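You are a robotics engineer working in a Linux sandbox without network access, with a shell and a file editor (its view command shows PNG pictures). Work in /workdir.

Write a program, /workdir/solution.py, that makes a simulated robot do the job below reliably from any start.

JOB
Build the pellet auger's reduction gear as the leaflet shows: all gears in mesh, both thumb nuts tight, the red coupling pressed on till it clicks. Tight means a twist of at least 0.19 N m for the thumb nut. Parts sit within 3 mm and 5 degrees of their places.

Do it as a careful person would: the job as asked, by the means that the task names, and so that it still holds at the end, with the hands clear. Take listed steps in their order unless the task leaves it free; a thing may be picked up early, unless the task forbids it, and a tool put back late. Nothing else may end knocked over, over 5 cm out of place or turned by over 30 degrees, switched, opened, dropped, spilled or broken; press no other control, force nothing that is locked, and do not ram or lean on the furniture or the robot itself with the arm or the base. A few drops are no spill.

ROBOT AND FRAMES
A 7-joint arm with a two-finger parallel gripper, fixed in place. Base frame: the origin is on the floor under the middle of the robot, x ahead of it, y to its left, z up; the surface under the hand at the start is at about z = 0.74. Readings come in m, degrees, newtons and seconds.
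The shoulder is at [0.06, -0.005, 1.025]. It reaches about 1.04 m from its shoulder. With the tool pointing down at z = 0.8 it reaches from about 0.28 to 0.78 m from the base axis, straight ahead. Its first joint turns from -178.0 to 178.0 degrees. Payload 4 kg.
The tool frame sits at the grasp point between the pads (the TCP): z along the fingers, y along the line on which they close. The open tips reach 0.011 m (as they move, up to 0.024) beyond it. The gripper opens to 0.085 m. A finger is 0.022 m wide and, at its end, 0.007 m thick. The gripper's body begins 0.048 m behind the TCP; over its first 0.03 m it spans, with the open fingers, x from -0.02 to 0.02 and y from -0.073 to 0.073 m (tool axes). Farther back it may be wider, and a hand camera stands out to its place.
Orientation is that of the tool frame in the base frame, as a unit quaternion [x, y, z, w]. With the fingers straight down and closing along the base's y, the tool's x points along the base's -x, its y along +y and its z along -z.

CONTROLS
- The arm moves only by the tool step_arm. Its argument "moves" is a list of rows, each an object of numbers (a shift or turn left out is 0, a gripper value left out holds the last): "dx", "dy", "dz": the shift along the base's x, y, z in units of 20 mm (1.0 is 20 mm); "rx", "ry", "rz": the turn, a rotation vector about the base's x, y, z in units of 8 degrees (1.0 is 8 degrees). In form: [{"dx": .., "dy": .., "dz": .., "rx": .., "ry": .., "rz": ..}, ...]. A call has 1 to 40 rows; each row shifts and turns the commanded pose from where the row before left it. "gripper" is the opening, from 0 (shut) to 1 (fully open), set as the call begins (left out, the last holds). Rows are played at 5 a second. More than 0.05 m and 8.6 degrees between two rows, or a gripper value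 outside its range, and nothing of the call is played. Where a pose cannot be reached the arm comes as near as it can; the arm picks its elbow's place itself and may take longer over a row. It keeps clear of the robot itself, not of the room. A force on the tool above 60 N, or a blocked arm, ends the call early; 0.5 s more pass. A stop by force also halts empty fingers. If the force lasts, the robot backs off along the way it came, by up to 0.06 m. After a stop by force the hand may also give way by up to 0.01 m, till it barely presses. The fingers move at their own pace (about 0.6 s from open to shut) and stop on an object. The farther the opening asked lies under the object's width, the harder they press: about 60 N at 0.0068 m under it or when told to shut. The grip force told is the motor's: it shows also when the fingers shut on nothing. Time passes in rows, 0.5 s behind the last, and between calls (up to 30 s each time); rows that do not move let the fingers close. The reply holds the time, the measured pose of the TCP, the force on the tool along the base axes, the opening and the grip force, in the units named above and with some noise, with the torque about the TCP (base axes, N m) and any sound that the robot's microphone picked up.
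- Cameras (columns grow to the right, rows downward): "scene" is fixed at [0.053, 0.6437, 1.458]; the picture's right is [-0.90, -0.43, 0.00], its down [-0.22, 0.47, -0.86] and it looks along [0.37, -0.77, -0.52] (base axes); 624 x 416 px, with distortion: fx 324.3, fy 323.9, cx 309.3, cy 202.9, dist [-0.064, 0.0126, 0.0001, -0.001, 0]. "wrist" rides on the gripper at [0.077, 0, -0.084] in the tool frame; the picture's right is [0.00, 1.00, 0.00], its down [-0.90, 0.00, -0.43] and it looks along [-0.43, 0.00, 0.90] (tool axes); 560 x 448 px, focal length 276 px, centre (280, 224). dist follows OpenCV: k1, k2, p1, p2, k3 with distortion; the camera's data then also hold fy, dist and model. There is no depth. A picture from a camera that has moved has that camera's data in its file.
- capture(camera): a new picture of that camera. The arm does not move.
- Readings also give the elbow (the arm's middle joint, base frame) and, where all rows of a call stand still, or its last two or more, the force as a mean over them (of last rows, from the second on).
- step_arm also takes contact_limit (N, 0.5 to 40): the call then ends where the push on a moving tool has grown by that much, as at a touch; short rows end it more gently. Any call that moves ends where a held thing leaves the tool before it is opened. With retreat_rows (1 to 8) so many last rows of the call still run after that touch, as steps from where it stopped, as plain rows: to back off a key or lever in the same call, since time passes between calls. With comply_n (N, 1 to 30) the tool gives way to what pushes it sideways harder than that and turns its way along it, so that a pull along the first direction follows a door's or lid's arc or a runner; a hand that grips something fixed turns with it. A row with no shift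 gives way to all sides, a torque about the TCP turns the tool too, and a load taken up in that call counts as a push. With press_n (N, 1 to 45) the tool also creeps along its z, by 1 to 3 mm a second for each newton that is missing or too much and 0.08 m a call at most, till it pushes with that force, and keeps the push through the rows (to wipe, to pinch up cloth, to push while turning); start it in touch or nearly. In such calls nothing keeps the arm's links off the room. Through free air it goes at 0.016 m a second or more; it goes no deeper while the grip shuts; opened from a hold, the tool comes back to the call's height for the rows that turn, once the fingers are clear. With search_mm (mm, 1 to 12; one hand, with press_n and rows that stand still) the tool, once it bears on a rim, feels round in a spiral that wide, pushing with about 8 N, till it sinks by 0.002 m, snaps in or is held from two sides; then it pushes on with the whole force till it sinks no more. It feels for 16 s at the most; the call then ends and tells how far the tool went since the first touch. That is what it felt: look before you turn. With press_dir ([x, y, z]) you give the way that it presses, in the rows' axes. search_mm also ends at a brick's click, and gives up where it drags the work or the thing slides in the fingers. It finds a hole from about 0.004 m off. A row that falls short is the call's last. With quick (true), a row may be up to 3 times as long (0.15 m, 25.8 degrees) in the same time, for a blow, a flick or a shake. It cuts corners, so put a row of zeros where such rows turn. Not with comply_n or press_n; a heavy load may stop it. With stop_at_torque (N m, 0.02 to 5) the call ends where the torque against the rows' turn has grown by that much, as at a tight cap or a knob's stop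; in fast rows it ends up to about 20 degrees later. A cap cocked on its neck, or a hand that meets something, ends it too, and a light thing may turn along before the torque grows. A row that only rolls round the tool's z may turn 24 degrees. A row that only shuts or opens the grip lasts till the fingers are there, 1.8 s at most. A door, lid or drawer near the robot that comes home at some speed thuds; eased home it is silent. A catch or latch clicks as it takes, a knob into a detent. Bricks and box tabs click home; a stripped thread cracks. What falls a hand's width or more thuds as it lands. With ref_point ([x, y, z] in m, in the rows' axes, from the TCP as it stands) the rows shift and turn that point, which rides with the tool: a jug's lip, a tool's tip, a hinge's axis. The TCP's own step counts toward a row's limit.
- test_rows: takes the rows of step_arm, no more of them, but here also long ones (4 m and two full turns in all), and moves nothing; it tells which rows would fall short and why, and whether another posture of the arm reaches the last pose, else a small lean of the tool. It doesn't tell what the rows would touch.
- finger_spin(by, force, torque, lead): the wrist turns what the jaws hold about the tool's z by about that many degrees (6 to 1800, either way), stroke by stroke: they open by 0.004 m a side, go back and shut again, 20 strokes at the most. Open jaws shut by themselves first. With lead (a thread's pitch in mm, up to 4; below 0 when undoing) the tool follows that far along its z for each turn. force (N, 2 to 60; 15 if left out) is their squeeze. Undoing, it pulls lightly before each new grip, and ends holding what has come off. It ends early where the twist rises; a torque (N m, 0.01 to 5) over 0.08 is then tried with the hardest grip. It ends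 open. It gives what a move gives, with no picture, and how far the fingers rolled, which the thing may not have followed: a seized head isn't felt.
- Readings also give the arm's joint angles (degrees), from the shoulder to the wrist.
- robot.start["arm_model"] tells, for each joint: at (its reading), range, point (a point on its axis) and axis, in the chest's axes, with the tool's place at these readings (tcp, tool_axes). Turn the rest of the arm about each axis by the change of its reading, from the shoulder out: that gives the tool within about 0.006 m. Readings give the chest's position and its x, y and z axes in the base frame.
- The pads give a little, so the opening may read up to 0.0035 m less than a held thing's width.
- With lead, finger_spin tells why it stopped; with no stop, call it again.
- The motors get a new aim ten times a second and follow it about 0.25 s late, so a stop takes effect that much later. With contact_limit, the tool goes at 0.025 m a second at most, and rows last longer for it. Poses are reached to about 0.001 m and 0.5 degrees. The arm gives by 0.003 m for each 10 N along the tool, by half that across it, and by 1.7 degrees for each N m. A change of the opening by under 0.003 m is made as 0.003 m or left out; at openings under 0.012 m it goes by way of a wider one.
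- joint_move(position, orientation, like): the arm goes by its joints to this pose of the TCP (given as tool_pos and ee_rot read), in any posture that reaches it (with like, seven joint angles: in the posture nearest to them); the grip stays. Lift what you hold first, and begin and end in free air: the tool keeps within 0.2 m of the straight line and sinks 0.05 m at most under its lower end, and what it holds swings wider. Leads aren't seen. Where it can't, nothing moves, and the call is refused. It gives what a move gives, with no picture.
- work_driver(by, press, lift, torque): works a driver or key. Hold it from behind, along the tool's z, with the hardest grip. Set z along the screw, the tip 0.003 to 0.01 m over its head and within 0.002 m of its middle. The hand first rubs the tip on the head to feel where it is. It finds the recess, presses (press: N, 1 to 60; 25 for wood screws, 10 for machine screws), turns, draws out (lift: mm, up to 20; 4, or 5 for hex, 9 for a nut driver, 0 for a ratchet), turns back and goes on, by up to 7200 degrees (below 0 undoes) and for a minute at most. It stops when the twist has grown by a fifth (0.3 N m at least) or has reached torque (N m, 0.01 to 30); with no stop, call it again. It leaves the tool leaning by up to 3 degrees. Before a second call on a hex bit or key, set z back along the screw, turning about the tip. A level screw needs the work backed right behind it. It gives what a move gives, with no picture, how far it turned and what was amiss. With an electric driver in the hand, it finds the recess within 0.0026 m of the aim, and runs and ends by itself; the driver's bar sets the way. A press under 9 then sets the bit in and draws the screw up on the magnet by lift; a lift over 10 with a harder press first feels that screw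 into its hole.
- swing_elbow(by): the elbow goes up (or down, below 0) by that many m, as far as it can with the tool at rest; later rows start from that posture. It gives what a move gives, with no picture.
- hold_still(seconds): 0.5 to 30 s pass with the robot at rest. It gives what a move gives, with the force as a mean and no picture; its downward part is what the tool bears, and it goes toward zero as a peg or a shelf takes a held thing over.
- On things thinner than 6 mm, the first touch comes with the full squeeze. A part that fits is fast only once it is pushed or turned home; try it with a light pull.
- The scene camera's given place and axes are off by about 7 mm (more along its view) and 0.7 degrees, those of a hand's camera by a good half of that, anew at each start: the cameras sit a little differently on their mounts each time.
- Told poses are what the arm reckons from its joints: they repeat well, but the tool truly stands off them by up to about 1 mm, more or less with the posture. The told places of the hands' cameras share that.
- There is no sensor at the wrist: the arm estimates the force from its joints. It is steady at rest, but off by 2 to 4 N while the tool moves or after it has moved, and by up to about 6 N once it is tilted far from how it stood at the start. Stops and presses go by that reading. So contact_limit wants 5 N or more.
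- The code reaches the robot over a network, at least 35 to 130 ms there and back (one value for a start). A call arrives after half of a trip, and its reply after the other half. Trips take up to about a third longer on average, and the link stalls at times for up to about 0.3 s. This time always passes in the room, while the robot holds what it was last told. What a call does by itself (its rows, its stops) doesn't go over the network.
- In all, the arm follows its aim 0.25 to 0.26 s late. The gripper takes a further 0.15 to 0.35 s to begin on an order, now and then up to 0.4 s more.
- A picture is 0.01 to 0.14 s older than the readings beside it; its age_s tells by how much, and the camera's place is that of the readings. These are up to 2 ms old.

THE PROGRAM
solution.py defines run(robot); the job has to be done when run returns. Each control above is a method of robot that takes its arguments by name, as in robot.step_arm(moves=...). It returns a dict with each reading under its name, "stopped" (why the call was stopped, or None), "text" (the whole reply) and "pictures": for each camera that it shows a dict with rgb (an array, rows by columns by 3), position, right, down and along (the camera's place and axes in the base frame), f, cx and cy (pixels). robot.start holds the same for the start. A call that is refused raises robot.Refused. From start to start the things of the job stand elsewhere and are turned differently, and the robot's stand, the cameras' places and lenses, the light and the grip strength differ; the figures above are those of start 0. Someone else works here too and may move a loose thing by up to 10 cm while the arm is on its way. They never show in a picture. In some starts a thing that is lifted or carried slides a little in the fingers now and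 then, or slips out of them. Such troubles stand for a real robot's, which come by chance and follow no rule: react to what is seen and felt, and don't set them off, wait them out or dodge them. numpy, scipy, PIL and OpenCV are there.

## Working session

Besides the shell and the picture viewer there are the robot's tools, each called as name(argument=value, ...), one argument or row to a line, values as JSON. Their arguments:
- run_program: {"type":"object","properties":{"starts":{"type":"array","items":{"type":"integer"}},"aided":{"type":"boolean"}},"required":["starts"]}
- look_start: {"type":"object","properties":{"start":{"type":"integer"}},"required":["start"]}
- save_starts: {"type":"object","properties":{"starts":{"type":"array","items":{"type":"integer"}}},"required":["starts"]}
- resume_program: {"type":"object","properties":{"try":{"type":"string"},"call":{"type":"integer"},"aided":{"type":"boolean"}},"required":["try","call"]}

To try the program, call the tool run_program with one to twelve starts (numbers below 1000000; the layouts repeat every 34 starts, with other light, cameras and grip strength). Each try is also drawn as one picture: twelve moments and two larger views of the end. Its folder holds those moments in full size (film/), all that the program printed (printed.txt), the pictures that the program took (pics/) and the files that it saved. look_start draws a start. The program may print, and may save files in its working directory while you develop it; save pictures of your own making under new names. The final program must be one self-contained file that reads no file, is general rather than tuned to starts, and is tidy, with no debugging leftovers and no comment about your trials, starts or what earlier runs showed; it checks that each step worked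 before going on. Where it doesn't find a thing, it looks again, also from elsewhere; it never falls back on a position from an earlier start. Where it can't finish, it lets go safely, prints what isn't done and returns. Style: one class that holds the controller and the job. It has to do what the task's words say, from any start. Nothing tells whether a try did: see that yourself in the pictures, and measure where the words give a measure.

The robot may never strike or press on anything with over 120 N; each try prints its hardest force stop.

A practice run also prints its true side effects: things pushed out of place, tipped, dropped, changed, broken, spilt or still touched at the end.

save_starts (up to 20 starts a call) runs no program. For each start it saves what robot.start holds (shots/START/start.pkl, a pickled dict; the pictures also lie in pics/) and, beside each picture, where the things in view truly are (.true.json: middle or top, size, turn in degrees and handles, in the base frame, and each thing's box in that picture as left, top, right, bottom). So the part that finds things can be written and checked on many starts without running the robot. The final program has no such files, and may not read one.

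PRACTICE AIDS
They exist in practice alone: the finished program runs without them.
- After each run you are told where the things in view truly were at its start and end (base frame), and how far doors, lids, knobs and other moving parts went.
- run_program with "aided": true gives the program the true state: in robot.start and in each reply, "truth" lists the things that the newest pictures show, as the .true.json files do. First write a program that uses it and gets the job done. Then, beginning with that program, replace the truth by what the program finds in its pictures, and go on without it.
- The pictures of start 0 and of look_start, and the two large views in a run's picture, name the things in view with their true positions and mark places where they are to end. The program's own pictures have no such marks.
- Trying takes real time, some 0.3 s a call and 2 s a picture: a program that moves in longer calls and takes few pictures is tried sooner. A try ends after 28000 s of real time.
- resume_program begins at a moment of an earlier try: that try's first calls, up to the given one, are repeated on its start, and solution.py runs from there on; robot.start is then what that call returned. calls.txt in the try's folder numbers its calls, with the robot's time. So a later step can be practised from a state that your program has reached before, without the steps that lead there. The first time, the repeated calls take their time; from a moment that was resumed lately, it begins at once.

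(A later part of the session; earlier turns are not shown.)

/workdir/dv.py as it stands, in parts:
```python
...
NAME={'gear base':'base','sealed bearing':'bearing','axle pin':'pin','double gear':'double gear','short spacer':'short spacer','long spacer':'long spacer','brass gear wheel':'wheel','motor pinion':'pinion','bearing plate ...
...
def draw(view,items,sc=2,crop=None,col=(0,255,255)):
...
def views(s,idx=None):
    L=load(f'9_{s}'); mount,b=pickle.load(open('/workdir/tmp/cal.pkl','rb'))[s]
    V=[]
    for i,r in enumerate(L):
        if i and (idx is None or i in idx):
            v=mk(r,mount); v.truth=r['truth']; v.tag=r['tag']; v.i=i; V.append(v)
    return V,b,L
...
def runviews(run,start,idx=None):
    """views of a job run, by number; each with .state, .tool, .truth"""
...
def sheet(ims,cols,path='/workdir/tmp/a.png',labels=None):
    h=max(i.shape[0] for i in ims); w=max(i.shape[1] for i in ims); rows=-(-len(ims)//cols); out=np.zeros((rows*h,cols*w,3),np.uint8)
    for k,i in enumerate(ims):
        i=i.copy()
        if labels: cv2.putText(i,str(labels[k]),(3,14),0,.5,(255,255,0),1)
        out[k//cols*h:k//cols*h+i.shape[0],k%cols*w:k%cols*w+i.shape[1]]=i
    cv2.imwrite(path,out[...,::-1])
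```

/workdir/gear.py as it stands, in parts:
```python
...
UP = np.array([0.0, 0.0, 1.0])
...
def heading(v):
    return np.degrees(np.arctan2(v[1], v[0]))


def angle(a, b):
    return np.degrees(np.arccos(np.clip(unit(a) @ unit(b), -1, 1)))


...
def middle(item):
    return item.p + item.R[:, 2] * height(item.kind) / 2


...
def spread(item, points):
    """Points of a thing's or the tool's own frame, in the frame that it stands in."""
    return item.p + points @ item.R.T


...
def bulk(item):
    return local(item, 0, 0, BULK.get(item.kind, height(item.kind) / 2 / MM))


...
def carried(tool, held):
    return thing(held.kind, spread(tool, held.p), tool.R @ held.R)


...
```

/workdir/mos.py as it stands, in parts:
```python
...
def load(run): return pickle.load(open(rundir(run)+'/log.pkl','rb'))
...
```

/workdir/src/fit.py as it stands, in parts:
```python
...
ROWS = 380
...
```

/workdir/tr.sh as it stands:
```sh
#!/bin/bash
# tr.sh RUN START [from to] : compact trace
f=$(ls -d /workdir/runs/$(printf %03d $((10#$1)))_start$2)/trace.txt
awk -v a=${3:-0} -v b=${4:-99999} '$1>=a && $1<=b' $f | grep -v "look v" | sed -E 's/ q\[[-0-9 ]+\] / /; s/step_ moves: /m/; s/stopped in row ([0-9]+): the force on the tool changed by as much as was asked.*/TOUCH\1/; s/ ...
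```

```bash
cd /workdir
for s in 4 6 7 9 3 13; do echo "== $s"; grep -E "fit_part <|!!" runs/023_start$s/trace.txt | awk '{printf "%s ", $0; if (NR%3==0) print ""}' | sed 's/fit_part//g; s/  */ /g' | head -9 | cut -c1-250; done
```

```text
== 4
 97.6 <pin -19.2 6> 147.9 <pin 19.2 6> 195.0 <bearing -57.5 11> 
 212.5 !! the bearing slipped from the fingers 226.6 <bearing -57.5 11> 275.6 <bearing 57.5 11> 
 338.5 <short spacer 19.2 16> 388.5 !! the short spacer is not seen in its place 400.9 <short spacer 19.2 16> 
 417.4 !! the short spacer slipped from the fingers 431.0 <short spacer 19.2 16> 495.2 !! the short spacer is not seen in its place 
 507.5 <short spacer 19.2 16> 538.9 <wheel -57.5 10.5> 644.7 !! the wheel does not go in 
 666.4 <wheel -57.5 10.5> 696.0 <double gear -19.2 16> 728.9 <short spacer -19.2 43> 
 764.7 <double gear 19.2 29> 799.3 <long spacer -111 16> 835.2 <long spacer 111 16> 
 854.1 !! the long spacer slipped from the fingers 867.7 <long spacer 111 16> 909.0 <pinion 57.5 11.5> 
 976.2 <plate 0 57> 1000.1 !! the base is no longer where it was 1022.8 <plate 0 57> 
== 6
 94.6 <pin -19.2 6> 157.9 <pin 19.2 6> 192.5 <bearing -57.5 11> 
 239.4 <bearing 57.5 11> 291.7 <short spacer 19.2 16> 367.1 !! the short spacer is not seen in its place 
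 379.0 <short spacer 19.2 16> 437.5 <wheel -57.5 10.5> 487.8 <double gear -19.2 16> 
 535.3 <short spacer -19.2 43> 545.0 !! the short spacer is no longer where it was 557.0 <short spacer -19.2 43> 
 611.2 <double gear 19.2 29> 645.4 <long spacer -111 16> 686.6 <long spacer 111 16> 
 722.9 <pinion 57.5 11.5> 789.9 <plate 0 57> 813.9 !! the base is no longer where it was 
 836.2 <plate 0 57> 860.4 !! the base is no longer where it was 882.5 <plate 0 57> 
 907.1 !! the base is no longer where it was 929.1 <plate 0 57> 953.4 !! the base is no longer where it was 
 975.5 <plate 0 57> 999.8 !! the base is no longer where it was 1022.0 <plate 0 57> 
== 7
 98.2 <pin -19.2 6> 146.9 <pin 19.2 6> 202.3 <bearing -57.5 11> 
 268.3 <bearing 57.5 11> 328.8 <short spacer 19.2 16> 361.1 <wheel -57.5 10.5> 
 467.7 !! the wheel does not go in 489.7 <wheel -57.5 10.5> 520.5 <double gear -19.2 16> 
 553.1 <short spacer -19.2 43> 587.0 <double gear 19.2 29> 624.0 <long spacer -111 16> 
 678.6 <long spacer 111 16> 715.5 <pinion 57.5 11.5> 745.2 <plate 0 57> 
 772.8 !! the plate slipped from the fingers 787.0 <plate 0 57> 1632.0 !! no plate is where it seemed to be 
1646.1 <plate 0 57> 2862.4 !! no plate is where it seemed to be 2876.8 <plate 0 57> 
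4398.4 !! no plate is where it seemed to be 4412.5 <plate 0 57> 5324.3 !! no plate is where it seemed to be 
5338.6 <plate 0 57> 6234.9 !! no plate is where it seemed to be 6248.5 <plate 0 57> 
== 9
 96.7 <pin -19.2 6> 150.4 <pin 19.2 6> 180.9 <bearing -57.5 11> 
 225.2 <bearing 57.5 11> 287.0 <short spacer 19.2 16> 320.8 <wheel -57.5 10.5> 
 356.5 <double gear -19.2 16> 392.7 <short spacer -19.2 43> 432.5 <double gear 19.2 29> 
 467.6 <long spacer -111 16> 508.1 <long spacer 111 16> 543.0 <pinion 57.5 11.5> 
 571.2 <plate 0 57> 595.6 !! the base is no longer where it was 617.8 <plate 0 57> 
 642.7 !! the base is no longer where it was 666.0 <plate 0 57> 679.2 !! the plate is no longer where it was 
 692.2 <plate 0 57> 725.6 !! the base is no longer where it was 747.8 <plate 0 57> 
 773.6 !! the base is no longer where it was 795.7 <plate 0 57> 819.8 !! the base is no longer where it was 
 841.8 <plate 0 57> 866.0 !! the base is no longer where it was 888.4 <plate 0 57> 
== 3
 96.1 <pin -19.2 6> 148.7 <pin 19.2 6> 186.6 <bearing -57.5 11> 
 234.5 <bearing 57.5 11> 296.2 <short spacer 19.2 16> 362.4 <wheel -57.5 10.5> 
 397.1 <double gear -19.2 16> 449.5 <short spacer -19.2 43> 484.8 <double gear 19.2 29> 
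 558.9 <long spacer -111 16> 597.9 <long spacer 111 16> 638.4 <pinion 57.5 11.5> 
 686.7 <plate 0 57> 707.7 !! the fingers did not close on the plate 723.0 <plate 0 57> 
 752.6 !! the base is no longer where it was 775.4 <plate 0 57> 800.9 !! the base is no longer where it was 
 824.2 <plate 0 57> 849.5 !! the base is no longer where it was 873.0 <plate 0 57> 
 898.3 !! the base is no longer where it was 921.1 <plate 0 57> 946.4 !! the base is no longer where it was 
 969.6 <plate 0 57> 995.0 !! the base is no longer where it was 1017.9 <plate 0 57> 
== 13
 99.0 <pin -19.2 6> 153.1 <pin 19.2 6> 183.6 <bearing -57.5 11> 
 228.3 <bearing 57.5 11> 280.4 <short spacer 19.2 16> 329.8 !! the short spacer is not seen in its place 
 341.6 <short spacer 19.2 16> 373.8 <wheel -57.5 10.5> 403.0 <double gear -19.2 16> 
 435.3 <short spacer -19.2 43> 469.4 <double gear 19.2 29> 506.8 <long spacer -111 16> 
 542.0 <long spacer 111 16> 576.8 <pinion 57.5 11.5> 630.8 <plate 0 57> 
 658.9 !! the base is no longer where it was 680.9 <plate 0 57> 707.7 !! the base is no longer where it was 
 729.5 <plate 0 57> 756.0 !! the base is no longer where it was 777.9 <plate 0 57> 
 804.0 !! the base is no longer where it was 825.7 <plate 0 57> 851.8 !! the base is no longer where it was 
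 874.1 <plate 0 57> 901.6 !! the base is no longer where it was 924.1 <plate 0 57> 
```

```bash
cd /workdir && W=210 ./tr.sh 23 4 350 400; echo; W=210 ./tr.sh 23 4 555 645
```

```text
 350.0   .202 m6, cl: 8 p[.3325 .4362 .7783] e[.2 .3 .2] .4 F[-1.9 1.1 1.1] w.0245 
 351.0   .203 m2 p[.3327 .4362 .7787] e[.4 .3 .6] .5 F[-1.6 .1 1.2] w.0245 
 352.4   .204 m1, g: .0 p[.3327 .4362 .7787] F[-1.5 .1 1.2] w.0149 
 353.9   .205 m5 p[.3326 .4359 .7985] e[.1 -.1 .1] .1 L32.5 F[-.4 1.2 -1.6] w.0149 
 355.1   .206 m3 p[.333 .4362 .8233] e[.5 .2 -.2] .0 L57.3 F[-.8 3. .4] w.0149 
 355.1   fit_held v64 -> <held short spacer [-4.5 -.4 30.1] a-.0 m.58>
 355.1  line_up 
 358.7   .208 m14 p[.5029 .3259 .8548] e[-.2 -.8 -.3] .3 L84.7 F[-2. 1.2 .7] w.0149 
 358.7   fit_held v65 -> <held short spacer [-4.7 -.2 30.1] a-.0 m.52>
 358.7   check_base [v65] -> True <base [.4852 .3407 .74] t0 y-45.3 m.69>
 360.3   .210 m4 p[.5035 .3267 .8402] e[.1 -.1 .1] .2 L70.1 F[-2. .4 -.3] w.0149 
 360.3   fit_held v66 -> <held short spacer [-4.9 -.2 30.1] a-.0 m.51>
 360.3   check_base [v66] -> True <base [.4848 .3408 .74] t0 y-45.3 m.72>
 361.7   .212 m3 p[.5036 .3267 .8357] e[.4 -.3 -.4] .2 L65.6 F[-1.8 1. .6] w.0149 
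 361.7  lower 
 363.4   .213 m21, cl: 6 p[.5039 .3272 .8296] e[.6 .3 44.8] .0 L59.5 F[.8 .6 1.4] w.0149 TOUCH6
 365.6   .214 m8, press_n: 9, comply_n: 2 p[.5049 .329 .8293] L59.2 F[.1 1. 7.5] w.0149 
 366.9   .215 m18, cl: 6 p[.5055 .3288 .8293] e[.6 -.2 44.7] .2 L59.2 F[-.2 .4 .8] w.0149 TOUCH3
 369.1   .216 m8, press_n: 9, comply_n: 2 p[.5071 .3304 .8293] L59.2 F[-.1 .8 8.2] w.0149 
 370.4   .217 m18, cl: 6 p[.5092 .3308 .8288] e[2.1 .4 44.2] .2 L58.7 F[.1 .2 .9] w.0143 TOUCH4
 372.6   .218 m8, press_n: 9, comply_n: 2 p[.5103 .3317 .8285] L58.4 F[-.1 .6 8.] w.0143 
 374.0   .219 m18, cl: 6 p[.5121 .3324 .827] e[1.8 .7 42.4] .2 L56.8 F[.1 .9 -.3] w.0143 TOUCH4
 376.2   .220 m8, press_n: 9, comply_n: 2 p[.5115 .3321 .806] L35.8 F[-.7 .4 .7] w.0143 
 378.6   .221 m9, cl: 6 p[.5126 .3324 .7849] e[1.1 .3 .2] .1 L14.7 F[-.7 1.3 1.7] w.0143 
 378.6  lower -> True
 379.8  .222 m1, g: .26 p[.5126 .3324 .7849] F[-1. 1.4 1.6] w.0223 
 379.8  seen_height 
 381.8   .223 m7 p[.512 .3321 .8402] e[-.1 -.2 .3] .0 F[-.9 1.7 1.2] w.0223 
 383.1   .224 m1, g: .59 p[.512 .3321 .8402] F[-.9 1.7 1.2] w.0505 
 383.1   check_base [v67] -> True <base [.4851 .3409 .74] t0 y-45.4 m.72>
 383.1   find_on_axis [v67] -> <short spacer [.4987 .327 .7558] t0 m.20>
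 385.9   .226 m10, g: 1 p[.519 .2673 .8824] e[.2 -0. -.1] .2 F[-1.8 .6 .4] w.0853 
 388.5   .228 m9, g: 1 p[.4465 .3623 .8822] e[.1 -.7 -.3] .2 F[-.7 -.4 .5] w.0853 
 388.5   check_base [v68,v69] -> True <base [.4856 .3404 .74] t0 y-45.4 m.67>
 388.5   find_on_axis [v68,v69] -> <short spacer [.4993 .3268 .7556] t0 m.30>
 388.5  !! the short spacer is not seen in its place
 388.5 recover 
 389.6  .230 m1, g: 1 p[.4465 .3624 .882] F[-.6 -.8 .6] w.0853 
 390.8  .231 m3 p[.4464 .3626 .9224] e[-0. -.1 .1] .1 F[-1.1 2.9 -.6] w.0853 
 390.8  search_near [.4465 .3623 .8622]
 393.2   .232 m9, g: 1 p[.3928 .4776 .9595] e[-0. .7 -.5] .3 F[-1.6 1. .7] w.0853 
 395.7   .234 m9, g: 1 p[.368 .3437 .9597] e[-.2 .6 -.3] .1 F[-2.5 1.7 -.7] w.0853 
 398.2   .236 m9, g: 1 p[.503 .3613 .9599] e[-0. .4 -.1] .3 F[-1.1 .9 .6] w.0853 

 555.4   .341 m5 p[.382 .2372 .8406] e[.2 .4 .1] .0 L31.0 F[-2.2 .9 -2.5] w.0096 
 556.5   .342 m3 p[.3811 .2369 .8659] e[-.8 -0. .4] .0 L56.3 F[-1.5 1.3 -1.1] w.0096 
 556.5   fit_held v104 -> <held wheel [.1 -.1 69.6] a.0 m.52>
 556.5  line_up 
 559.4   .344 m10 p[.4443 .3819 .8499] e[-.2 .3 -.7] .3 L40.3 F[-1.4 .5 -2.4] w.0096 
 559.4   fit_held v105 -> <held wheel [1.9 -.1 70.] a-.0 m.53>
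 559.4   check_base [v105] -> True <base [.4865 .3393 .74] t0 y-45.5 m.67>
 561.1   .346 m4 p[.4454 .3787 .8363] e[.4 -.2 .3] .3 L26.3 F[-1.4 .9 0.] w.0096 
 561.1   fit_held v106 -> <held wheel [2. -.2 70.] a-.0 m.52>
 561.1   check_base [v106] -> True <base [.4864 .3399 .74] t0 y-45.3 m.65>
 562.7   .348 m3 p[.4455 .38 .8319] e[.9 .8 -.1] .4 L21.9 F[.6 2.7 -1.1] w.0096 
 562.7  lower 
 564.3   .349 m6, cl: 6 p[.4449 .3796 .8265] e[0. .2 7.5] .2 L16.5 F[1.6 2.7 .8] w.0096 TOUCH5
 581.5   .350 m8, press_n: 9, search_mm: 4 p[.4469 .38 .8252] L15.3 F[-.8 .4 6.1] w.0096 the tool went since the first touch: [.002, .0005, -.0012]
 582.8   .351 m3, cl: 6 p[.4467 .3799 .825] e[-.2 -.1 6.1] .1 L15.0 F[-.8 2. -1.] w.0096 TOUCH3
 583.9   .352 m3 p[.4466 .3801 .8263] e[.7 -.1 .3] .3 L16.3 F[.2 1.5 -3.4] w.0096 
 585.2   .353 m3, cl: 6 p[.4465 .3799 .8249] e[.4 -.3 6.2] .2 L14.9 F[.3 1.8 -1.6] w.0096 TOUCH3
 586.2   .354 m2 p[.4468 .3802 .8256] e[-.3 .5 -.3] .2 L15.7 F[-.4 .4 -1.4] w.0096 
 587.6   .355 m3, cl: 6 p[.4467 .3801 .8248] e[-.3 .3 5.6] .2 L14.9 F[-.9 1.1 -1.6] w.0096 TOUCH3
 589.7   .356 m8, press_n: 9, comply_n: 2 p[.4467 .3801 .8247] L14.8 F[-2.5 -.7 6.2] w.0096 
 591.0   .357 m3, cl: 6 p[.4467 .3802 .8247] e[0. .1 5.8] .2 L14.8 F[-3.1 -.3 -.5] w.0096 TOUCH3
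 592.2   .358 m3 p[.4458 .3803 .8255] e[-.1 -.3 -.2] .4 L15.5 F[2.3 2.5 -1.6] w.0096 
 593.5   .359 m3, cl: 6 p[.4456 .3802 .8247] e[-.2 -.3 5.6] .1 L14.7 F[-.1 2.1 -3.2] w.0096 TOUCH3
 594.5   .360 m2 p[.4461 .3801 .8252] e[-.1 .3 -.5] .2 L15.2 F[-2. .8 .4] w.0096 
 594.5  lower -> False
 595.6  .361 m3 p[.4456 .38 .8396] e[-.5 .1 .3] .2 L29.6 F[-2.1 1.4 -3.9] w.0096 
 595.6  line_up 
 597.8   .362 m8 p[.4445 .3789 .8509] e[-.1 -.3 -.1] .2 L40.9 F[-1.4 .5 -3.1] w.0096 
 597.8   fit_held v107 -> <held wheel [1.6 -.2 70.] a-.1 m.52>
 597.8   check_base [v107] -> True <base [.4862 .3396 .74] t0 y-45.4 m.69>
 599.5   .364 m4 p[.4444 .3781 .8358] e[-.4 -1.1 -.2] .3 L25.8 F[-1.7 -.4 1.1] w.0096 
 599.5   fit_held v108 -> <held wheel [1.6 -.3 70.] a-.1 m.55>
 599.5   check_base [v108] -> True <base [.4863 .3395 .74] t0 y-45.5 m.70>
 601.0   .366 m3 p[.4453 .379 .8329] e[.3 -0. .9] .4 L22.9 F[.1 -0. -.8] w.0096 
 601.0  lower 
 602.2   .367 m6, cl: 6 p[.4452 .3789 .8329] e[.1 -.1 14.5] .2 L22.9 F[-.2 1.3 -3.6] w.0096 TOUCH3
 607.1   .368 m8, press_n: 9, search_mm: 4 p[.4451 .3813 .8245] L14.5 F[-1.1 1.3 5.1] w.0096 the tool went since the first touch: [-.0002, .0018, -.0084] | stopped in row 8: it sank and bears again, or is held 
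 608.3   .369 m3, cl: 6 p[.4451 .3813 .8245] e[0. 0. 5.5] .0 L14.5 F[-1.4 1.3 -3.4] w.0096 TOUCH3
 609.5   .370 m3 p[.4452 .3817 .8247] e[.6 -.2 -.8] .3 L14.7 F[.7 -.9 -1.6] w.0096 
 610.9   .371 m3, cl: 6 p[.4453 .3815 .8244] e[.5 -.4 4.9] .4 L14.4 F[.2 1. -2.1] w.0096 TOUCH3
 611.8   .372 m2 p[.4455 .3815 .8251] e[-.1 .5 -.3] .3 L15.1 F[.1 1.3 -1.8] w.0096 
 613.2   .373 m3, cl: 6 p[.4454 .3815 .8244] e[-.2 .3 5.2] .2 L14.4 F[.5 3.1 -3.1] w.0096 TOUCH3
 615.4   .374 m8, press_n: 9, comply_n: 2 p[.4456 .3813 .8243] L14.3 F[-1. 1. 6.1] w.0096 
 616.6   .375 m3, cl: 6 p[.4451 .3811 .8247] e[-.5 -.2 5.7] .1 L14.7 F[-.2 1.6 -2.1] w.0096 TOUCH3
 617.8   .376 m3 p[.4449 .3814 .825] e[.3 -.4 -.7] .5 L15.0 F[2.4 .4 -2.4] w.0096 
 619.2   .377 m3, cl: 6 p[.4447 .381 .8243] e[-0. -.7 4.8] .3 L14.3 F[1.5 .8 -1.9] w.0096 TOUCH3
 620.4   .378 m2 p[.4443 .3803 .8252] e[-.7 -.1 -.1] .4 L15.2 F[1. 2.5 -3.9] w.0096 
 620.4  lower -> False
 621.5  .379 m3 p[.4439 .3808 .8393] e[-.9 .4 .3] .1 L29.3 F[-.4 .3 -3.1] w.0096 
 621.5  line_up 
 623.7   .380 m8 p[.4442 .3789 .851] e[-.8 -.1 0.] .1 L41.0 F[-.6 .8 -2.5] w.0096 
 623.7   fit_held v109 -> <held wheel [1.8 -.4 70.] a-.1 m.51>
 623.7   check_base [v109] -> True <base [.4861 .3395 .74] t0 y-45.4 m.68>
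 625.5   .382 m4 p[.4442 .3788 .8357] e[-.4 -.1 -.3] .2 L25.7 F[.4 2.3 -1.6] w.0096 
 625.5   fit_held v110 -> <held wheel [1.6 -.3 70.] a-.1 m.53>
 625.5   check_base [v110] -> True <base [.4861 .3396 .74] t0 y-45.4 m.70>
 627.0   .384 m3 p[.4449 .3794 .8317] e[.2 .3 -.3] .2 L21.7 F[-.5 2.4 -.1] w.0096 
 627.0  lower 
 629.0   .385 m6, cl: 6 p[.4448 .3797 .8244] e[0. .5 5.2] .0 L14.4 F[.7 1.5 -.7] w.0096 TOUCH6
 630.1   .386 m2 p[.4448 .3796 .8248] e[-.2 -0. -.6] .3 L14.8 F[1.2 1.7 -1.8] w.0096 
 631.5   .387 m3, cl: 6 p[.4449 .3795 .8244] e[-.1 -.1 5.] .1 L14.4 F[-2. 2.3 -2.3] w.0096 TOUCH3
 632.7   .388 m3 p[.4441 .3801 .8257] e[-.3 .3 .3] .3 L15.7 F[-1.6 2.6 -.9] w.0096 
 634.3   .389 m3, cl: 6 p[.4445 .3803 .8243] e[.2 .4 5.5] .1 L14.3 F[-1.9 .9 -3.2] w.0096 TOUCH3
 635.3   .390 m2 p[.4449 .3796 .8249] e[.1 -.5 -.4] .4 L14.9 F[.5 3.5 -1.8] w.0096 
 636.6   .391 m3, cl: 6 p[.4448 .3795 .8242] e[-0. -.4 4.9] .3 L14.2 F[1.2 3.1 -2.4] w.0096 TOUCH3
 638.8   .392 m8, press_n: 9, comply_n: 2 p[.4446 .3805 .8239] L13.9 F[-.9 2.1 6.2] w.0096 
 639.9   .393 m2, cl: 6 p[.4447 .3807 .8239] e[.1 .2 4.9] .3 L13.9 F[.6 4.4 -2.5] w.0096 TOUCH2
 641.2   .394 m3 p[.4442 .3805 .8246] e[-.3 -.5 -.3] .3 L14.6 F[1.4 3.7 -3.3] w.0096 
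 642.6   .395 m3, cl: 6 p[.4442 .3804 .8242] e[-.2 -.5 5.] .2 L14.2 F[-.8 1.7 -2.9] w.0096 TOUCH3
 643.6   .396 m2 p[.4438 .3802 .8252] e[-.5 -0. 0.] .3 L15.2 F[1.6 4.5 -1.7] w.0096 
 643.6  lower -> False
 644.7  .397 m3 p[.4431 .3792 .8388] e[-1.1 -1. -.2] .3 L28.8 F[-2.5 1.4 -2.8] w.0096 
 644.7  !! the wheel does not go in
 644.7 recover 
```

```bash
cd /workdir && for s in 4 7; do grep -E "plan ->|plan  ->|fit_held|inspect ->|lower ->|TOUCH|stopped in row" runs/023_start$s/trace.txt | awk -v s=$s '(s==4 && $1>538 && $1<696) || (s==7 && $1>361 && $1<520)' | grep -v "step_" | cut -c1-150; done; cat > tmp/s2.py <<'E'
import sys; sys.path.insert(0,'/workdir')
from dv import *
# s2.py run start n,n,n [half px] : held overlay (cyan = belief before the picture)
run,s=int(sys.argv[1]),int(sys.argv[2]); ns=[int(n) for n in sys.argv[3].split(',')]; H=int(sys.argv[4]); sc=int(220/H) or 1
V=runviews(run,s,ns); ims=[]
for n in ns:
    v=V[n]; h=v.state['held']; it=carried(v.tool,h) if h else None
    ims.append(draw(v,[it] if h else [],sc,(bulk(it) if h else spread(v.tool,UP*.05),H)))
sheet(ims,4,labels=ns)
E
python3 tmp/s2.py 23 4 64,65,66,67,104,105,106,110 73
```

```text
 544.8  inspect -> <wheel [0.3819 0.2371 0.7509] t0 m0.68 q1.83>
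 544.8  plan  -> <plan c0.01 skew0 tilt0 held[ 0.   0.  69.5] w10 lift0.0 q[113.  -0.  35.  -5.] goal[0.4444 0.3817 0.7505] gt0 q[83.  0. 52. -0.]>
 556.5   fit_held v104 -> <held wheel [ 0.1 -0.1 69.6] a0.0 m0.52>
 559.4   fit_held v105 -> <held wheel [ 1.9 -0.1 70. ] a-0.0 m0.53>
 561.1   fit_held v106 -> <held wheel [ 2.  -0.2 70. ] a-0.0 m0.52>
 594.5  lower -> False
 597.8   fit_held v107 -> <held wheel [ 1.6 -0.2 70. ] a-0.1 m0.52>
 599.5   fit_held v108 -> <held wheel [ 1.6 -0.3 70. ] a-0.1 m0.55>
 620.4  lower -> False
 623.7   fit_held v109 -> <held wheel [ 1.8 -0.4 70. ] a-0.1 m0.51>
 625.5   fit_held v110 -> <held wheel [ 1.6 -0.3 70. ] a-0.1 m0.53>
 643.6  lower -> False
 650.2   fit_held v111 -> <held wheel [ 4.5 -0.3 70.3] a3.4 m0.60>
 672.0  inspect -> <wheel [0.5529 0.4371 0.7402] t0 m0.74 q2.12>
 672.0  plan  -> <plan c0.00 skew0 tilt0 held[ 0.   0.  69.5] w10 lift0.0 q[50. -0. 69.  6.] goal[0.4458 0.3811 0.7505] gt0 q[83.  0. 52. -0.]>
 683.6   fit_held v119 -> <held wheel [ 0.4  0.3 69.6] a0.0 m0.50>
 686.5   fit_held v120 -> <held wheel [ 0.2  0.1 69.6] a0.0 m0.51>
 688.2   fit_held v121 -> <held wheel [ 0.6  0.3 69.6] a0.0 m0.52>
 691.7  lower -> True
 368.2  inspect -> <wheel [0.2152 0.811  0.7401] t0 m0.73 q2.17>
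 368.2  plan  -> <plan c1.62 skew20 tilt20 held[-20.7   0.   73.4] w10 lift0.0 q[20.  2. 65. -7.] goal[0.3997 0.4401 0.7505] gt0 q[104. -10.  19.  18.
 380.4   fit_held v67 -> <held wheel [-18.2   0.1  70.5] a-20.0 m0.63>
 385.6   fit_held v68 -> <held wheel [-19.5   0.2  79.1] a-20.0 m0.54>
 387.2   fit_held v69 -> <held wheel [-19.5   0.2  79.1] a-20.0 m0.47>
 420.8  lower -> False
 424.2   fit_held v70 -> <held wheel [-19.2   0.1  79.1] a-20.0 m0.45>
 425.9   fit_held v71 -> <held wheel [-19.2   0.3  79.1] a-19.9 m0.46>
 443.8  lower -> False
 447.0   fit_held v72 -> <held wheel [-19.    0.1  79.2] a-19.9 m0.51>
 448.8   fit_held v73 -> <held wheel [-19.1  -0.1  79.2] a-19.9 m0.48>
 466.5  lower -> False
 473.4   fit_held v74 -> <held wheel [-19.1  -0.1  79.2] a-19.9 m0.48>
 495.2  inspect -> <wheel [0.5289 0.4757 0.7409] t0 m0.69 q2.00>
 495.2  plan  -> <plan c0.00 skew0 tilt0 held[-0.   0.  73.5] w10 lift0.0 q[46. -0. 72. -1.] goal[0.4006 0.4398 0.7505] gt0 q[79. -0. 55.  7.]>
 506.9   fit_held v82 -> <held wheel [-0.1  0.4 73.2] a-0.0 m0.49>
 510.1   fit_held v83 -> <held wheel [-0.2  0.4 73.2] a0.0 m0.53>
 511.9   fit_held v84 -> <held wheel [ 0.1  0.4 73.2] a0.0 m0.49>
 515.7  lower -> True
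```

View /workdir/tmp/a.png

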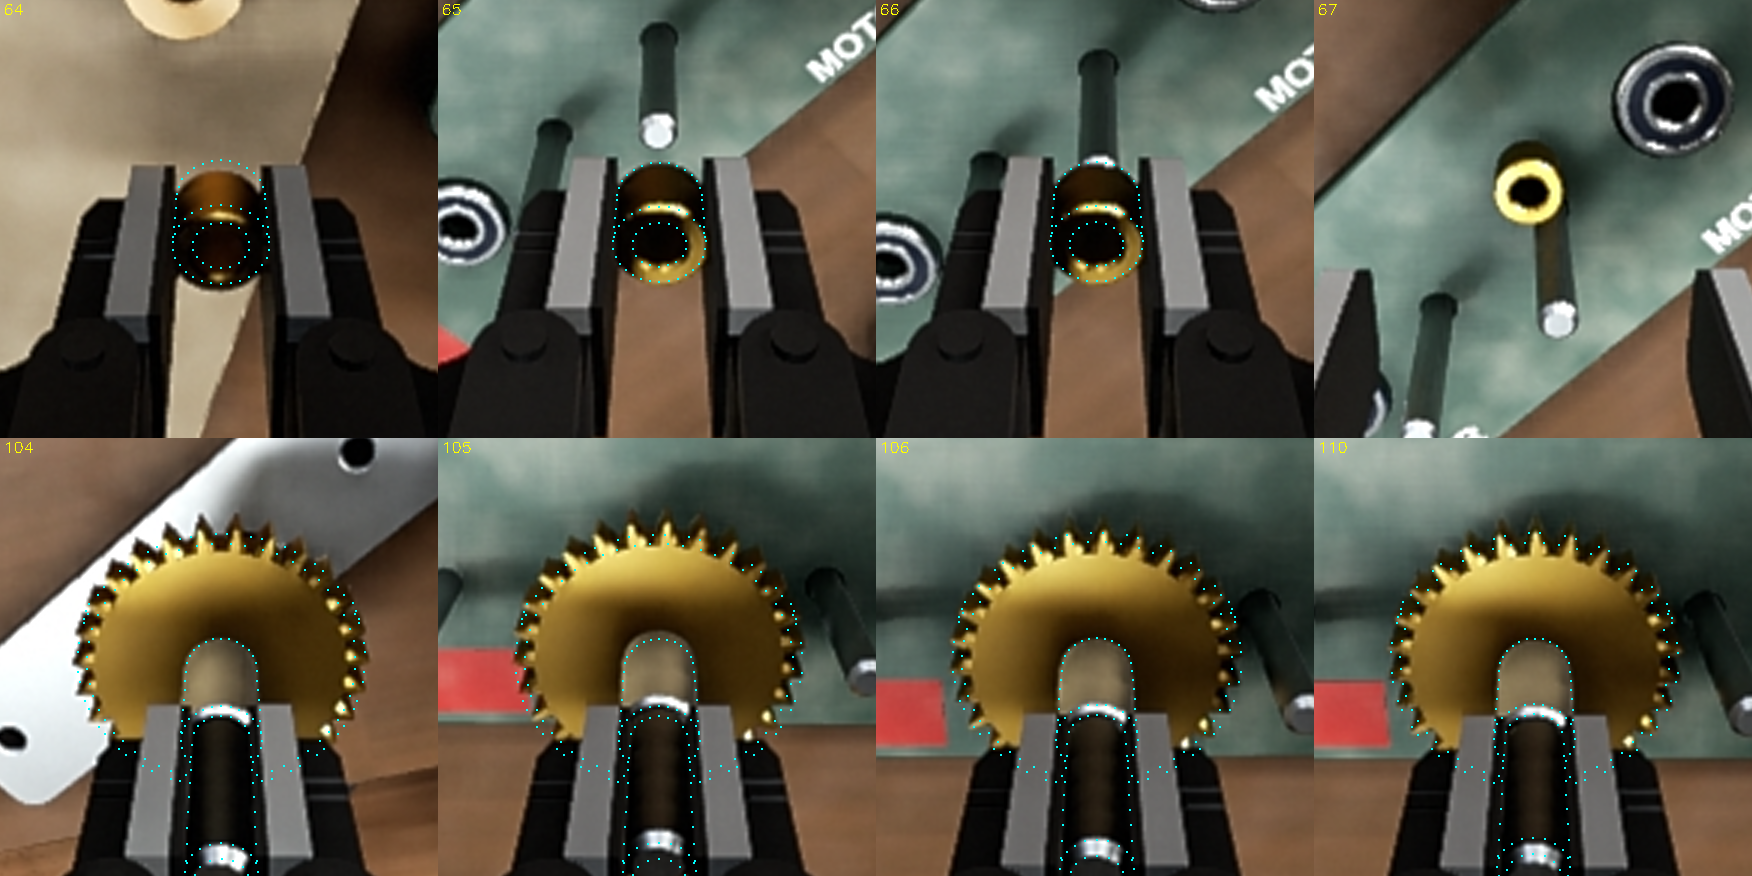

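```bash
cd /workdir && cat > tmp/held.py <<'E'
import sys; sys.path.insert(0,'/workdir')
from dv import *
# collects held views of aided runs into tmp/held.pkl
import os
out=pickle.load(open('tmp/held.pkl','rb')) if os.path.exists('tmp/held.pkl') else {}
run=int(sys.argv[1])
for s in map(int,sys.argv[2].split(',')):
    f=open(f'/workdir/runs/{run:03d}_start{s}/views.pkl','rb'); seq=[]; prev=None; nplate=0
    while True:
        try: d=pickle.load(f)
        except Exception: break
        h=d['state']['held']
        if not h: prev=None; continue
        if prev is None:
            nplate+=h.kind=='plate'
            if nplate>3 and h.kind=='plate': break
            seq.append([]); prev=h
        m=spread(d['tool'],middle(h)); T=[np.array(t['middle']) for t in d['truth'] or [] if NAME.get(t['name'])==h.kind]
        T=[t for t in T if np.linalg.norm(t-m)<.03]
        d['true']=(T[0]-d['tool'].p)@d['tool'].R if T else None
        d['picture']['rgb']=d['picture']['rgb'][:ROWS].copy(); seq[-1].append(d)
    out[run,s]=seq
    for q in seq:
        h=q[0]['state']['held']; print(s,q[0]['n'],h.kind[:7],'a%.0f'%heading(-h.R[[2,0],2]),' '.join('-' if d['true'] is None else '(%.1f %.1f %.1f)'%tuple((d['true']-middle(h))*1e3) for d in q[:4]))
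pickle.dump(out,open('tmp/held.pkl','wb'))
E
python3 tmp/held.py 23 4,6,7,13,3,9 | awk '{print}' | cut -c1-100
```

```text
Traceback (most recent call last):
  File "/workdir/tmp/held.py", line 18, in <module>
    m=spread(d['tool'],middle(h)); T=[np.array(t['middle']) for t in d['truth'] or [] if NAME.get(t['name'])==h.kind]
                                               ~^^^^^^^^^^
KeyError: 'middle'
```

```bash
cd /workdir && python3 - <<'E'
import sys; sys.path.insert(0,'/workdir')
from dv import *
V=runviews(23,4,[64]); print(V[64].truth[:2]); print(len(V[64].truth))
E
```

```text
[{'name': 'gear base', 'centre': [0.486, 0.34, 0.779], 'size': [0.264, 0.08, 0.079], 'yaw': -45.0, 'tilt': 0, 'foot_top_z': [0.74, 0.819]}, {'name': 'sealed bearing', 'centre': [0.446, 0.381, 0.757], 'size': [0.026, 0.026, 0.008], 'yaw': 176.0, 'tilt': 0, 'foot_top_z': [0.753, 0.761]}]
16
```

```bash
cd /workdir && sed -i "s/np.array(t\['middle'\])/np.array(t['centre'])/" tmp/held.py && python3 tmp/held.py 23 4,6,7,13,3,9 | sed 's/\.0//g' | awk '{gsub(/[()]/,""); printf "%s %s %s:",$1,$2,$3; i=4; if($4!~/^a/) i=5; printf " %s",$i; for(j=i+1;j<=NF;j++){ printf " %s",$j; } print ""}' | paste - - | column -t -s $'\t' | cut -c1-190
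```

```text
bash: column: command not found
```

```bash
cd /workdir && python3 tmp/held.py 23 4,6,7,13,3,9 > /dev/null; cat > tmp/h2.py <<'E'
import sys; sys.path.insert(0,'/workdir')
from dv import *
H=pickle.load(open('tmp/held.pkl','rb'))
for k,seq in H.items():
    quiet=[]
    for q in seq:
        h=q[0]['state']['held']; D=[(d['true']-middle(h))*1e3 for d in q[:3] if d['true'] is not None]
        if not D: continue
        tl=[[t['tilt'] for t in d['truth'] if NAME.get(t['name'])==h.kind and d['true'] is not None and np.linalg.norm(np.array(t['centre'])-spread(d['tool'],d['true']))<.001] for d in q[:3]]
        if abs(np.array(D)).max()>1.6 or any(t and t[0]>1 for t in tl): print(k[1],q[0]['n'],h.kind[:9],'a%.0f'%heading(-h.R[[2,0],2]),' '.join('(%.1f %.1f %.1f)'%tuple(d) for d in D),'tilt',sum(tl,[]))
        else: quiet+=D
    print(k,'quiet',len(quiet),np.mean(quiet,0),np.std(quiet,0))
E
python3 tmp/h2.py
```

```text
4 64 short spa a-0 (-1.7 -0.2 0.8) (-0.9 -0.1 0.3) (-1.5 -0.3 0.7) tilt [0, 1, 1]
4 84 short spa a-0 (0.2 -0.6 0.8) (-0.3 -0.4 1.6) (-0.1 -0.3 1.0) tilt [0, 3, 3]
4 104 wheel a-0 (-0.1 0.1 1.6) (-0.2 -0.4 4.6) (-0.2 -0.6 5.0) tilt [0, 0, 1]
4 133 short spa a-0 (1.0 -0.6 0.4) (0.6 -0.7 0.6) (1.0 0.2 0.0) tilt [0, 4, 5]
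4 161 long spac a40 (-0.1 -0.6 1.4) (-1.0 0.3 0.9) (-0.5 -0.1 -0.0) tilt [90, 180, 180]
4 168 pinion a-0 (0.4 -0.0 1.4) (0.4 -0.8 3.7) (0.3 -0.4 3.2) tilt [0, 0, 0]
4 189 plate a-0 (-0.4 0.5 1.5) (-0.6 -0.0 1.1) (-0.6 0.3 1.6) tilt [0, 1, 0]
(23, 4) quiet 34 [ 0.14 -0.21  0.58] [0.51 0.25 0.53]
6 56 short spa a-0 (0.7 0.2 1.0) (0.5 0.4 0.7) (-0.1 0.4 0.3) tilt [0, 5, 5]
6 71 short spa a-20 (-1.6 0.2 0.6) (-1.0 -0.9 0.4) (-1.3 -1.0 0.0) tilt [29, 14, 14]
6 88 double ge a-30 (-1.0 -0.3 0.8) (-1.2 0.6 1.6) (-0.9 -0.0 1.0) tilt [0, 1, 1]
6 106 short spa a-0 (-0.3 0.3 1.6) (0.0 -0.2 2.0) (-0.5 0.8 2.2) tilt [0, 0, 0]
6 127 long spac a-10 (0.3 0.4 0.1) (0.2 -0.1 -0.0) (1.1 0.3 -0.2) tilt [0, 0, 2]
6 146 plate a-0 (0.1 0.4 1.5) (-1.0 0.4 1.5) (-0.4 0.3 1.8) tilt [0, 3, 3]
6 157 plate a-0 (-0.3 0.4 1.3) (-0.3 0.3 2.1) (-0.7 0.7 2.5) tilt [0, 1, 2]
6 168 plate a-0 (-0.2 0.3 1.5) (-0.2 0.5 1.5) (-0.1 -0.0 1.3) tilt [0, 4, 4]
(23, 6) quiet 24 [0.28 0.2  0.59] [0.64 0.37 0.53]
7 60 short spa a-0 (-0.2 0.4 0.9) (0.2 -0.1 1.7) (-0.3 -0.3 1.4) tilt [0, 0, 0]
7 67 wheel a-20 (1.5 0.5 -0.0) (-1.5 0.9 11.5) (-1.1 0.6 11.4) tilt [0, 3, 3]
7 96 short spa a-0 (0.3 -0.1 -0.9) (0.3 0.2 -1.0) (0.6 -0.0 -0.7) tilt [0, 0, 3]
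7 110 long spac a-10 (0.4 0.8 1.2) (0.3 0.5 1.8) (0.6 0.6 1.6) tilt [0, 1, 1]
7 117 long spac a-20 (-0.6 -0.3 0.9) (0.1 0.4 1.7) (-0.1 0.7 0.9) tilt [0, 1, 0]
(23, 7) quiet 25 [0.25 0.15 0.79] [0.44 0.42 0.4 ]
13 56 short spa a-0 (-0.4 0.3 -0.5) (-0.8 1.4 -0.1) (-0.8 0.8 0.2) tilt [1, 2, 3]
13 90 short spa a-0 (-1.3 0.6 0.9) (-1.3 0.4 1.6) (-1.7 0.2 1.0) tilt [0, 1, 0]
13 104 long spac a-0 (-2.2 0.7 1.7) (-1.7 0.7 1.1) (-1.7 0.5 1.8) tilt [0, 1, 1]
13 111 long spac a-10 (-1.8 0.8 0.9) (-1.9 0.5 1.6) (-2.4 0.5 1.4) tilt [0, 1, 1]
13 150 plate a-0 (-1.0 0.7 1.7) (-0.2 0.7 1.6) (-0.5 1.2 2.0) tilt [0, 1, 0]
(23, 13) quiet 33 [-0.76  0.56  0.5 ] [0.51 0.43 0.49]
3 56 short spa a-80 (-0.9 0.7 1.0) (-0.6 0.1 1.5) tilt [90, 16]
3 75 double ge a-10 (0.5 0.1 1.7) (1.1 -0.3 1.6) (0.4 -0.6 1.1) tilt [0, 0, 0]
3 89 double ge a110 (-12.6 -0.4 6.3) (-12.6 0.3 6.3) tilt [0, 100]
3 103 long spac a-0 (0.3 0.0 0.2) (0.6 -0.3 0.7) (1.0 0.7 0.5) tilt [0, 2, 2]
3 117 pinion a-0 (1.0 -0.1 0.8) (1.8 0.0 1.3) (0.7 -0.0 0.6) tilt [1, 1, 1]
3 135 plate a-0 (0.2 -0.7 1.0) (0.4 0.1 0.9) (0.3 0.1 0.6) tilt [0, 4, 4]
3 146 plate a-0 (0.8 -0.3 1.8) (0.6 0.4 1.8) (0.1 -0.2 1.5) tilt [0, 3, 3]
3 157 plate a-0 (0.1 0.3 2.2) (-0.1 0.0 1.5) (0.5 -0.1 1.7) tilt [0, 3, 3]
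(23, 3) quiet 27 [ 0.09 -0.06  0.43] [0.46 0.28 0.39]
9 35 pin a-0 (-0.0 0.0 1.6) (-0.2 0.6 1.6) (0.1 -0.5 1.9) tilt [0, 0, 0]
9 56 short spa a-0 (0.3 -0.1 0.9) (0.2 0.3 0.9) (0.2 -0.2 0.4) tilt [0, 0, 4]
9 63 wheel a-0 (0.6 1.3 1.0) (0.0 -0.2 1.5) (0.7 -0.2 0.7) tilt [47, 0, 0]
9 70 double ge a-0 (-2.1 -0.6 0.3) (-2.2 0.2 0.5) (-1.5 0.4 0.1) tilt [0, 0, 0]
(23, 9) quiet 33 [-0.67  0.01  0.63] [0.53 0.47 0.49]
```

```bash
cd /workdir && cat > tmp/h2.py <<'E'
import sys; sys.path.insert(0,'/workdir')
from dv import *
H=pickle.load(open('tmp/held.pkl','rb'))
for k,seq in H.items():
    for q in seq:
        h=q[0]['state']['held']; o=[]
        for d in q[:3]:
            if d['true'] is None: continue
            t=[t['tilt'] for t in d['truth'] if NAME.get(t['name'])==h.kind and np.linalg.norm(np.array(t['centre'])-spread(d['tool'],d['true']))<.001][0]
            p=angle(carried(d['tool'],h).R[:,2],UP); o.append((t,round(p)))
        if any(min(abs(t-p),abs(180-t-p))>1.5 for t,p in o): print(k[1],q[0]['n'],h.kind,o)
E
python3 tmp/h2.py; for s in 4 6 7 9 3 13; do grep -E "press_home ->|seen_height ->" runs/023_start$s/trace.txt | awk '{printf "%s%.1f ", substr($2,1,1), $4}'; echo; done; W=200 ./tr.sh 23 4 250 276; W=200 ./tr.sh 23 3 484 520 | grep -v "^ *[0-9.]* *\.[0-9]* m"
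```

```text
4 84 short spacer [(0, 3), (3, 0), (3, 0)]
6 56 short spacer [(0, 5), (5, 0), (5, 0)]
6 71 short spacer [(29, 15), (14, 0), (14, 0)]
6 146 plate [(0, 3), (3, 0), (3, 1)]
6 157 plate [(0, 4), (1, 0), (2, 0)]
6 168 plate [(0, 4), (4, 0), (4, 0)]
7 67 wheel [(0, 0), (3, 0), (3, 0)]
13 56 short spacer [(1, 3), (2, 0), (3, 1)]
3 135 plate [(0, 4), (4, 0), (4, 0)]
3 146 plate [(0, 3), (3, 0), (3, 0)]
3 157 plate [(0, 3), (3, 0), (3, 0)]
s6.6 s6.6 p12.1 s10.8 p10.3 s10.0 s16.0 s11.1 s16.0 s43.1 s29.1 s17.0 s16.9 s11.9 
s6.4 s6.4 p10.7 s9.9 p10.6 s10.5 s16.0 s12.3 p10.0 s11.0 s16.9 s44.0 s30.6 s16.4 s15.6 s11.2 
s7.6 s7.7 p10.6 s10.8 p12.1 s11.6 s16.0 s11.0 s15.7 s42.7 s29.0 s16.4 s16.3 s12.0 
s6.5 s6.6 p11.2 s10.7 p11.2 s10.3 s15.8 s10.1 s16.1 s43.0 s28.9 s16.6 s16.6 s11.1 
s6.3 s6.1 p10.4 s9.7 p11.6 s10.2 s16.2 s12.2 s17.1 s43.3 s30.5 s16.2 s15.8 s11.8 
s6.7 s6.8 p10.5 s10.3 p10.6 s10.8 s16.0 s10.9 s16.1 s43.3 s30.6 s16.9 s15.9 s11.8 
 250.9   .143 m4, cl: 6 p[.446 .3811 .7832] e[-0. .9 4.8] .1 L16.0 F[-2.1 .2 .1] w.026 TOUCH4
 260.7   .144 m8, press_n: 9, search_mm: 4 p[.445 .3807 .7814] L14.2 F[-2.4 .8 7.9] w.026 the tool went since the first touch: [-.001, -.0004, -.0016] | stopped in row 8: it sank and bears again, or i
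 260.7  lower -> True
 261.9  .145 m1, g: .4 p[.445 .3807 .7814] F[.8 1.6 -1.1] w.0344 
 261.9  press_home 14.22
 262.8   .146 m2 p[.445 .3809 .7914] e[0. .2 -0.] .0 F[-.6 1. -.3] w.0344 
 264.2   .147 m1, g: .0 p[.445 .3808 .7914] F[-.6 1. -.3] w.0 
 265.2   .148 m2 p[.4457 .3803 .7914] e[.1 -.1 -0.] .1 F[-.3 1.6 -.7] w.0 
 266.9   .149 m5, cl: 6 p[.4456 .3801 .7848] e[-0. -.3 3.6] .2 F[-2.1 1.5 2.] w.0 TOUCH5
 266.9   push .7832 52
 267.9    .150 m2 p[.4456 .3802 .7847] F[-2.8 .9 4.6] w.0 
 268.9    .151 m2 p[.4456 .3802 .7847] F[-4.2 -.6 9.9] w.0 
 269.9    .152 m2 p[.4458 .3803 .7844] F[-4.3 -1.4 12.8] w.0 
 270.8    .153 m2 p[.4459 .3803 .7843] F[-4.6 -2.2 18.3] w.0 
 272.2    .154 m4 p[.4459 .3803 .7843] e[.3 .2 -.5] .3 F[-2. 2.4 1.2] w.0 
 272.2   push -> .7843
 272.2  press_home -> 12.08
 272.2  seen_height 
 274.2   .155 m7 p[.4459 .3802 .8378] e[.2 0. .1] .0 F[-.6 -.2 0.] w.0 
 275.6   .156 m1, g: .59 p[.4459 .3802 .8378] F[-.5 -.4 -.3] w.0496 
 275.6   check_base [v53] -> True <base [.4864 .3399 .74] t0 y-45.4 m.68>
 275.6   find_on_axis [v53] -> <bearing [.4458 .3809 .7508] t0 m.54>
 275.6  seen_height -> 10.85
 275.6 fit_part <bearing 57.5 11>
 275.6  inspect <bearing [.2432 .3041 .7403] t0 m.63 q1.99>
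 484.8   check_base [v85] -> True <base [.4353 .4115 .74] t0 y126.6 m.62>
 484.8   find_on_axis [v85] -> <short spacer [.4468 .3957 .7833] t0 m.48>
 484.8  seen_height -> 43.31
 484.8 fit_part <double gear 19.2 29>
 484.8  inspect <double gear [.669 -.0348 .7401] t0 m.50 q1.63>
 492.7   find_parts [double gear] -> [<double gear [.6695 -.0349 .7811] t179 m.50 q1.28>] cpu1.2
 492.7  inspect -> <double gear [.6695 -.0349 .7811] t179 m.50 q1.28> cpu1.4
 492.7  plan  -> None
 492.7  set_aside <double gear [.6695 -.0349 .7811] t179 m.50 q1.28>
 492.7   plan  -> <plan c7.40 skew110 tilt69 held[10.6 -0. 7.8] w58 lift.0 q[106. 71. -66. -8.] goal[.5507 .056 .7779] gt80 q[58. -3. 89. -5.]> cpu1.5
 492.7   pick <double gear [.6695 -.0349 .7811] t179 m.50 q1.28>
 509.0    fit_held v89 -> <held double gear [11. -.4 7.8] a110.0 m.44>
 509.0   set_down <double gear [.5507 .056 .7779] t80>
 514.4    fit_held v90 -> <held double gear [11.2 -.3 7.8] a110.0 m.18>
```

```bash
cd /workdir && cat > tmp/s3.py <<'E'
import sys; sys.path.insert(0,'/workdir')
from dv import *
V=runviews(23,3,(86,87,135,136,137)); ims=[]
for n in (86,87):
    v=V[n]; it=[p for p in v.state['loose'] if p.kind=='double gear'][0]
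    ims.append(draw(v,[it],3,(bulk(it),93)))
ims.append(np.zeros((1,1,3),'u1'))
for n in (135,136,137):
    v=V[n]; ims.append(draw(v,[carried(v.tool,V[135].state['held'])]+([v.state['base']] if n>135 else []),1))
sheet(ims,3)
E
python3 tmp/s3.py; W=200 ./tr.sh 23 3 686 752 | grep -v "^ *[0-9.]* *\.[0-9]* m"
```

```text
 686.7   check_base [v122] -> True <base [.4355 .4116 .74] t0 y126.5 m.60>
 686.7   find_on_axis [v122] -> <pinion [.4015 .4582 .7518] t1 m.43>
 686.7  seen_height -> 11.81
 686.7 fit_part <plate 0 57>
 686.7  inspect <plate [.3347 .2451 .741] t3 y136.3 m.56>
 695.6   fit_plate  -> <plate [.3344 .2445 .7408] t5 y136.2 m.55>
 695.6   find_parts [bearing,nut] -> [<nut [.4468 .2099 .7405] t0 m.59 q2.32>,<bearing [.3445 .1494 .7398] t0 m.54 q1.79>]
 695.6  inspect -> <plate [.3344 .2445 .7408] t5 y136.2 m.55> cpu1.7
 695.6  plan  -> <plan c1.51 skew0 tilt5 held[12. -0. 25.7] w46 lift.0 q[115. 0. 32. -88.] goal[.4355 .4116 .797] gt0 q[80. -0. 54. 80.]>
 695.6  pick <plate [.3344 .2445 .7408] t5 y136.2 m.55>
 707.7   !! the fingers did not close on the plate
 707.7 recover 
 711.0  search_near [.329 .2574 .7537]
 723.0   check_base [v127,v128,v129,v130] -> True <base [.4355 .412 .74] t0 y126.7 m.68>
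 723.0   find_parts [] -> []
 723.0  loose [<coupling [.0371 .4815 .7413] t0 m.50 q2.00>,<nut [.1152 .568 .752] t0 m.55 q2.26>,<bearing [.1492 .6923 .7505] t46 m.44 q1.23>,<plate [.3344 .2445 .7408] t5 y136.2 m.55>,<nut [.4468 .2
 723.0 fit_part <plate 0 57>
 723.0  inspect <plate [.3344 .2445 .7408] t5 y136.2 m.55>
 731.3   fit_plate  -> <plate [.3222 .2316 .7409] t4 y136.7 m.57>
 731.3   find_parts [bearing,nut] -> [<nut [.4467 .2101 .7407] t0 m.55 q2.25>,<bearing [.3443 .1496 .7397] t0 m.51 q1.74>]
 731.3  inspect -> <plate [.3222 .2316 .7409] t4 y136.7 m.57> cpu1.7
 731.3  plan  -> <plan c.92 skew0 tilt4 held[0. -0. 24.6] w46 lift.0 q[119. 1. 28. -86.] goal[.4355 .412 .797] gt0 q[79. -0. 54. 79.]>
 731.3  pick <plate [.3222 .2316 .7409] t4 y136.7 m.57>
 745.9   fit_held v135 -> <held plate [.1 .6 24.5] a-.1 m.48>
 745.9  line_up 
```

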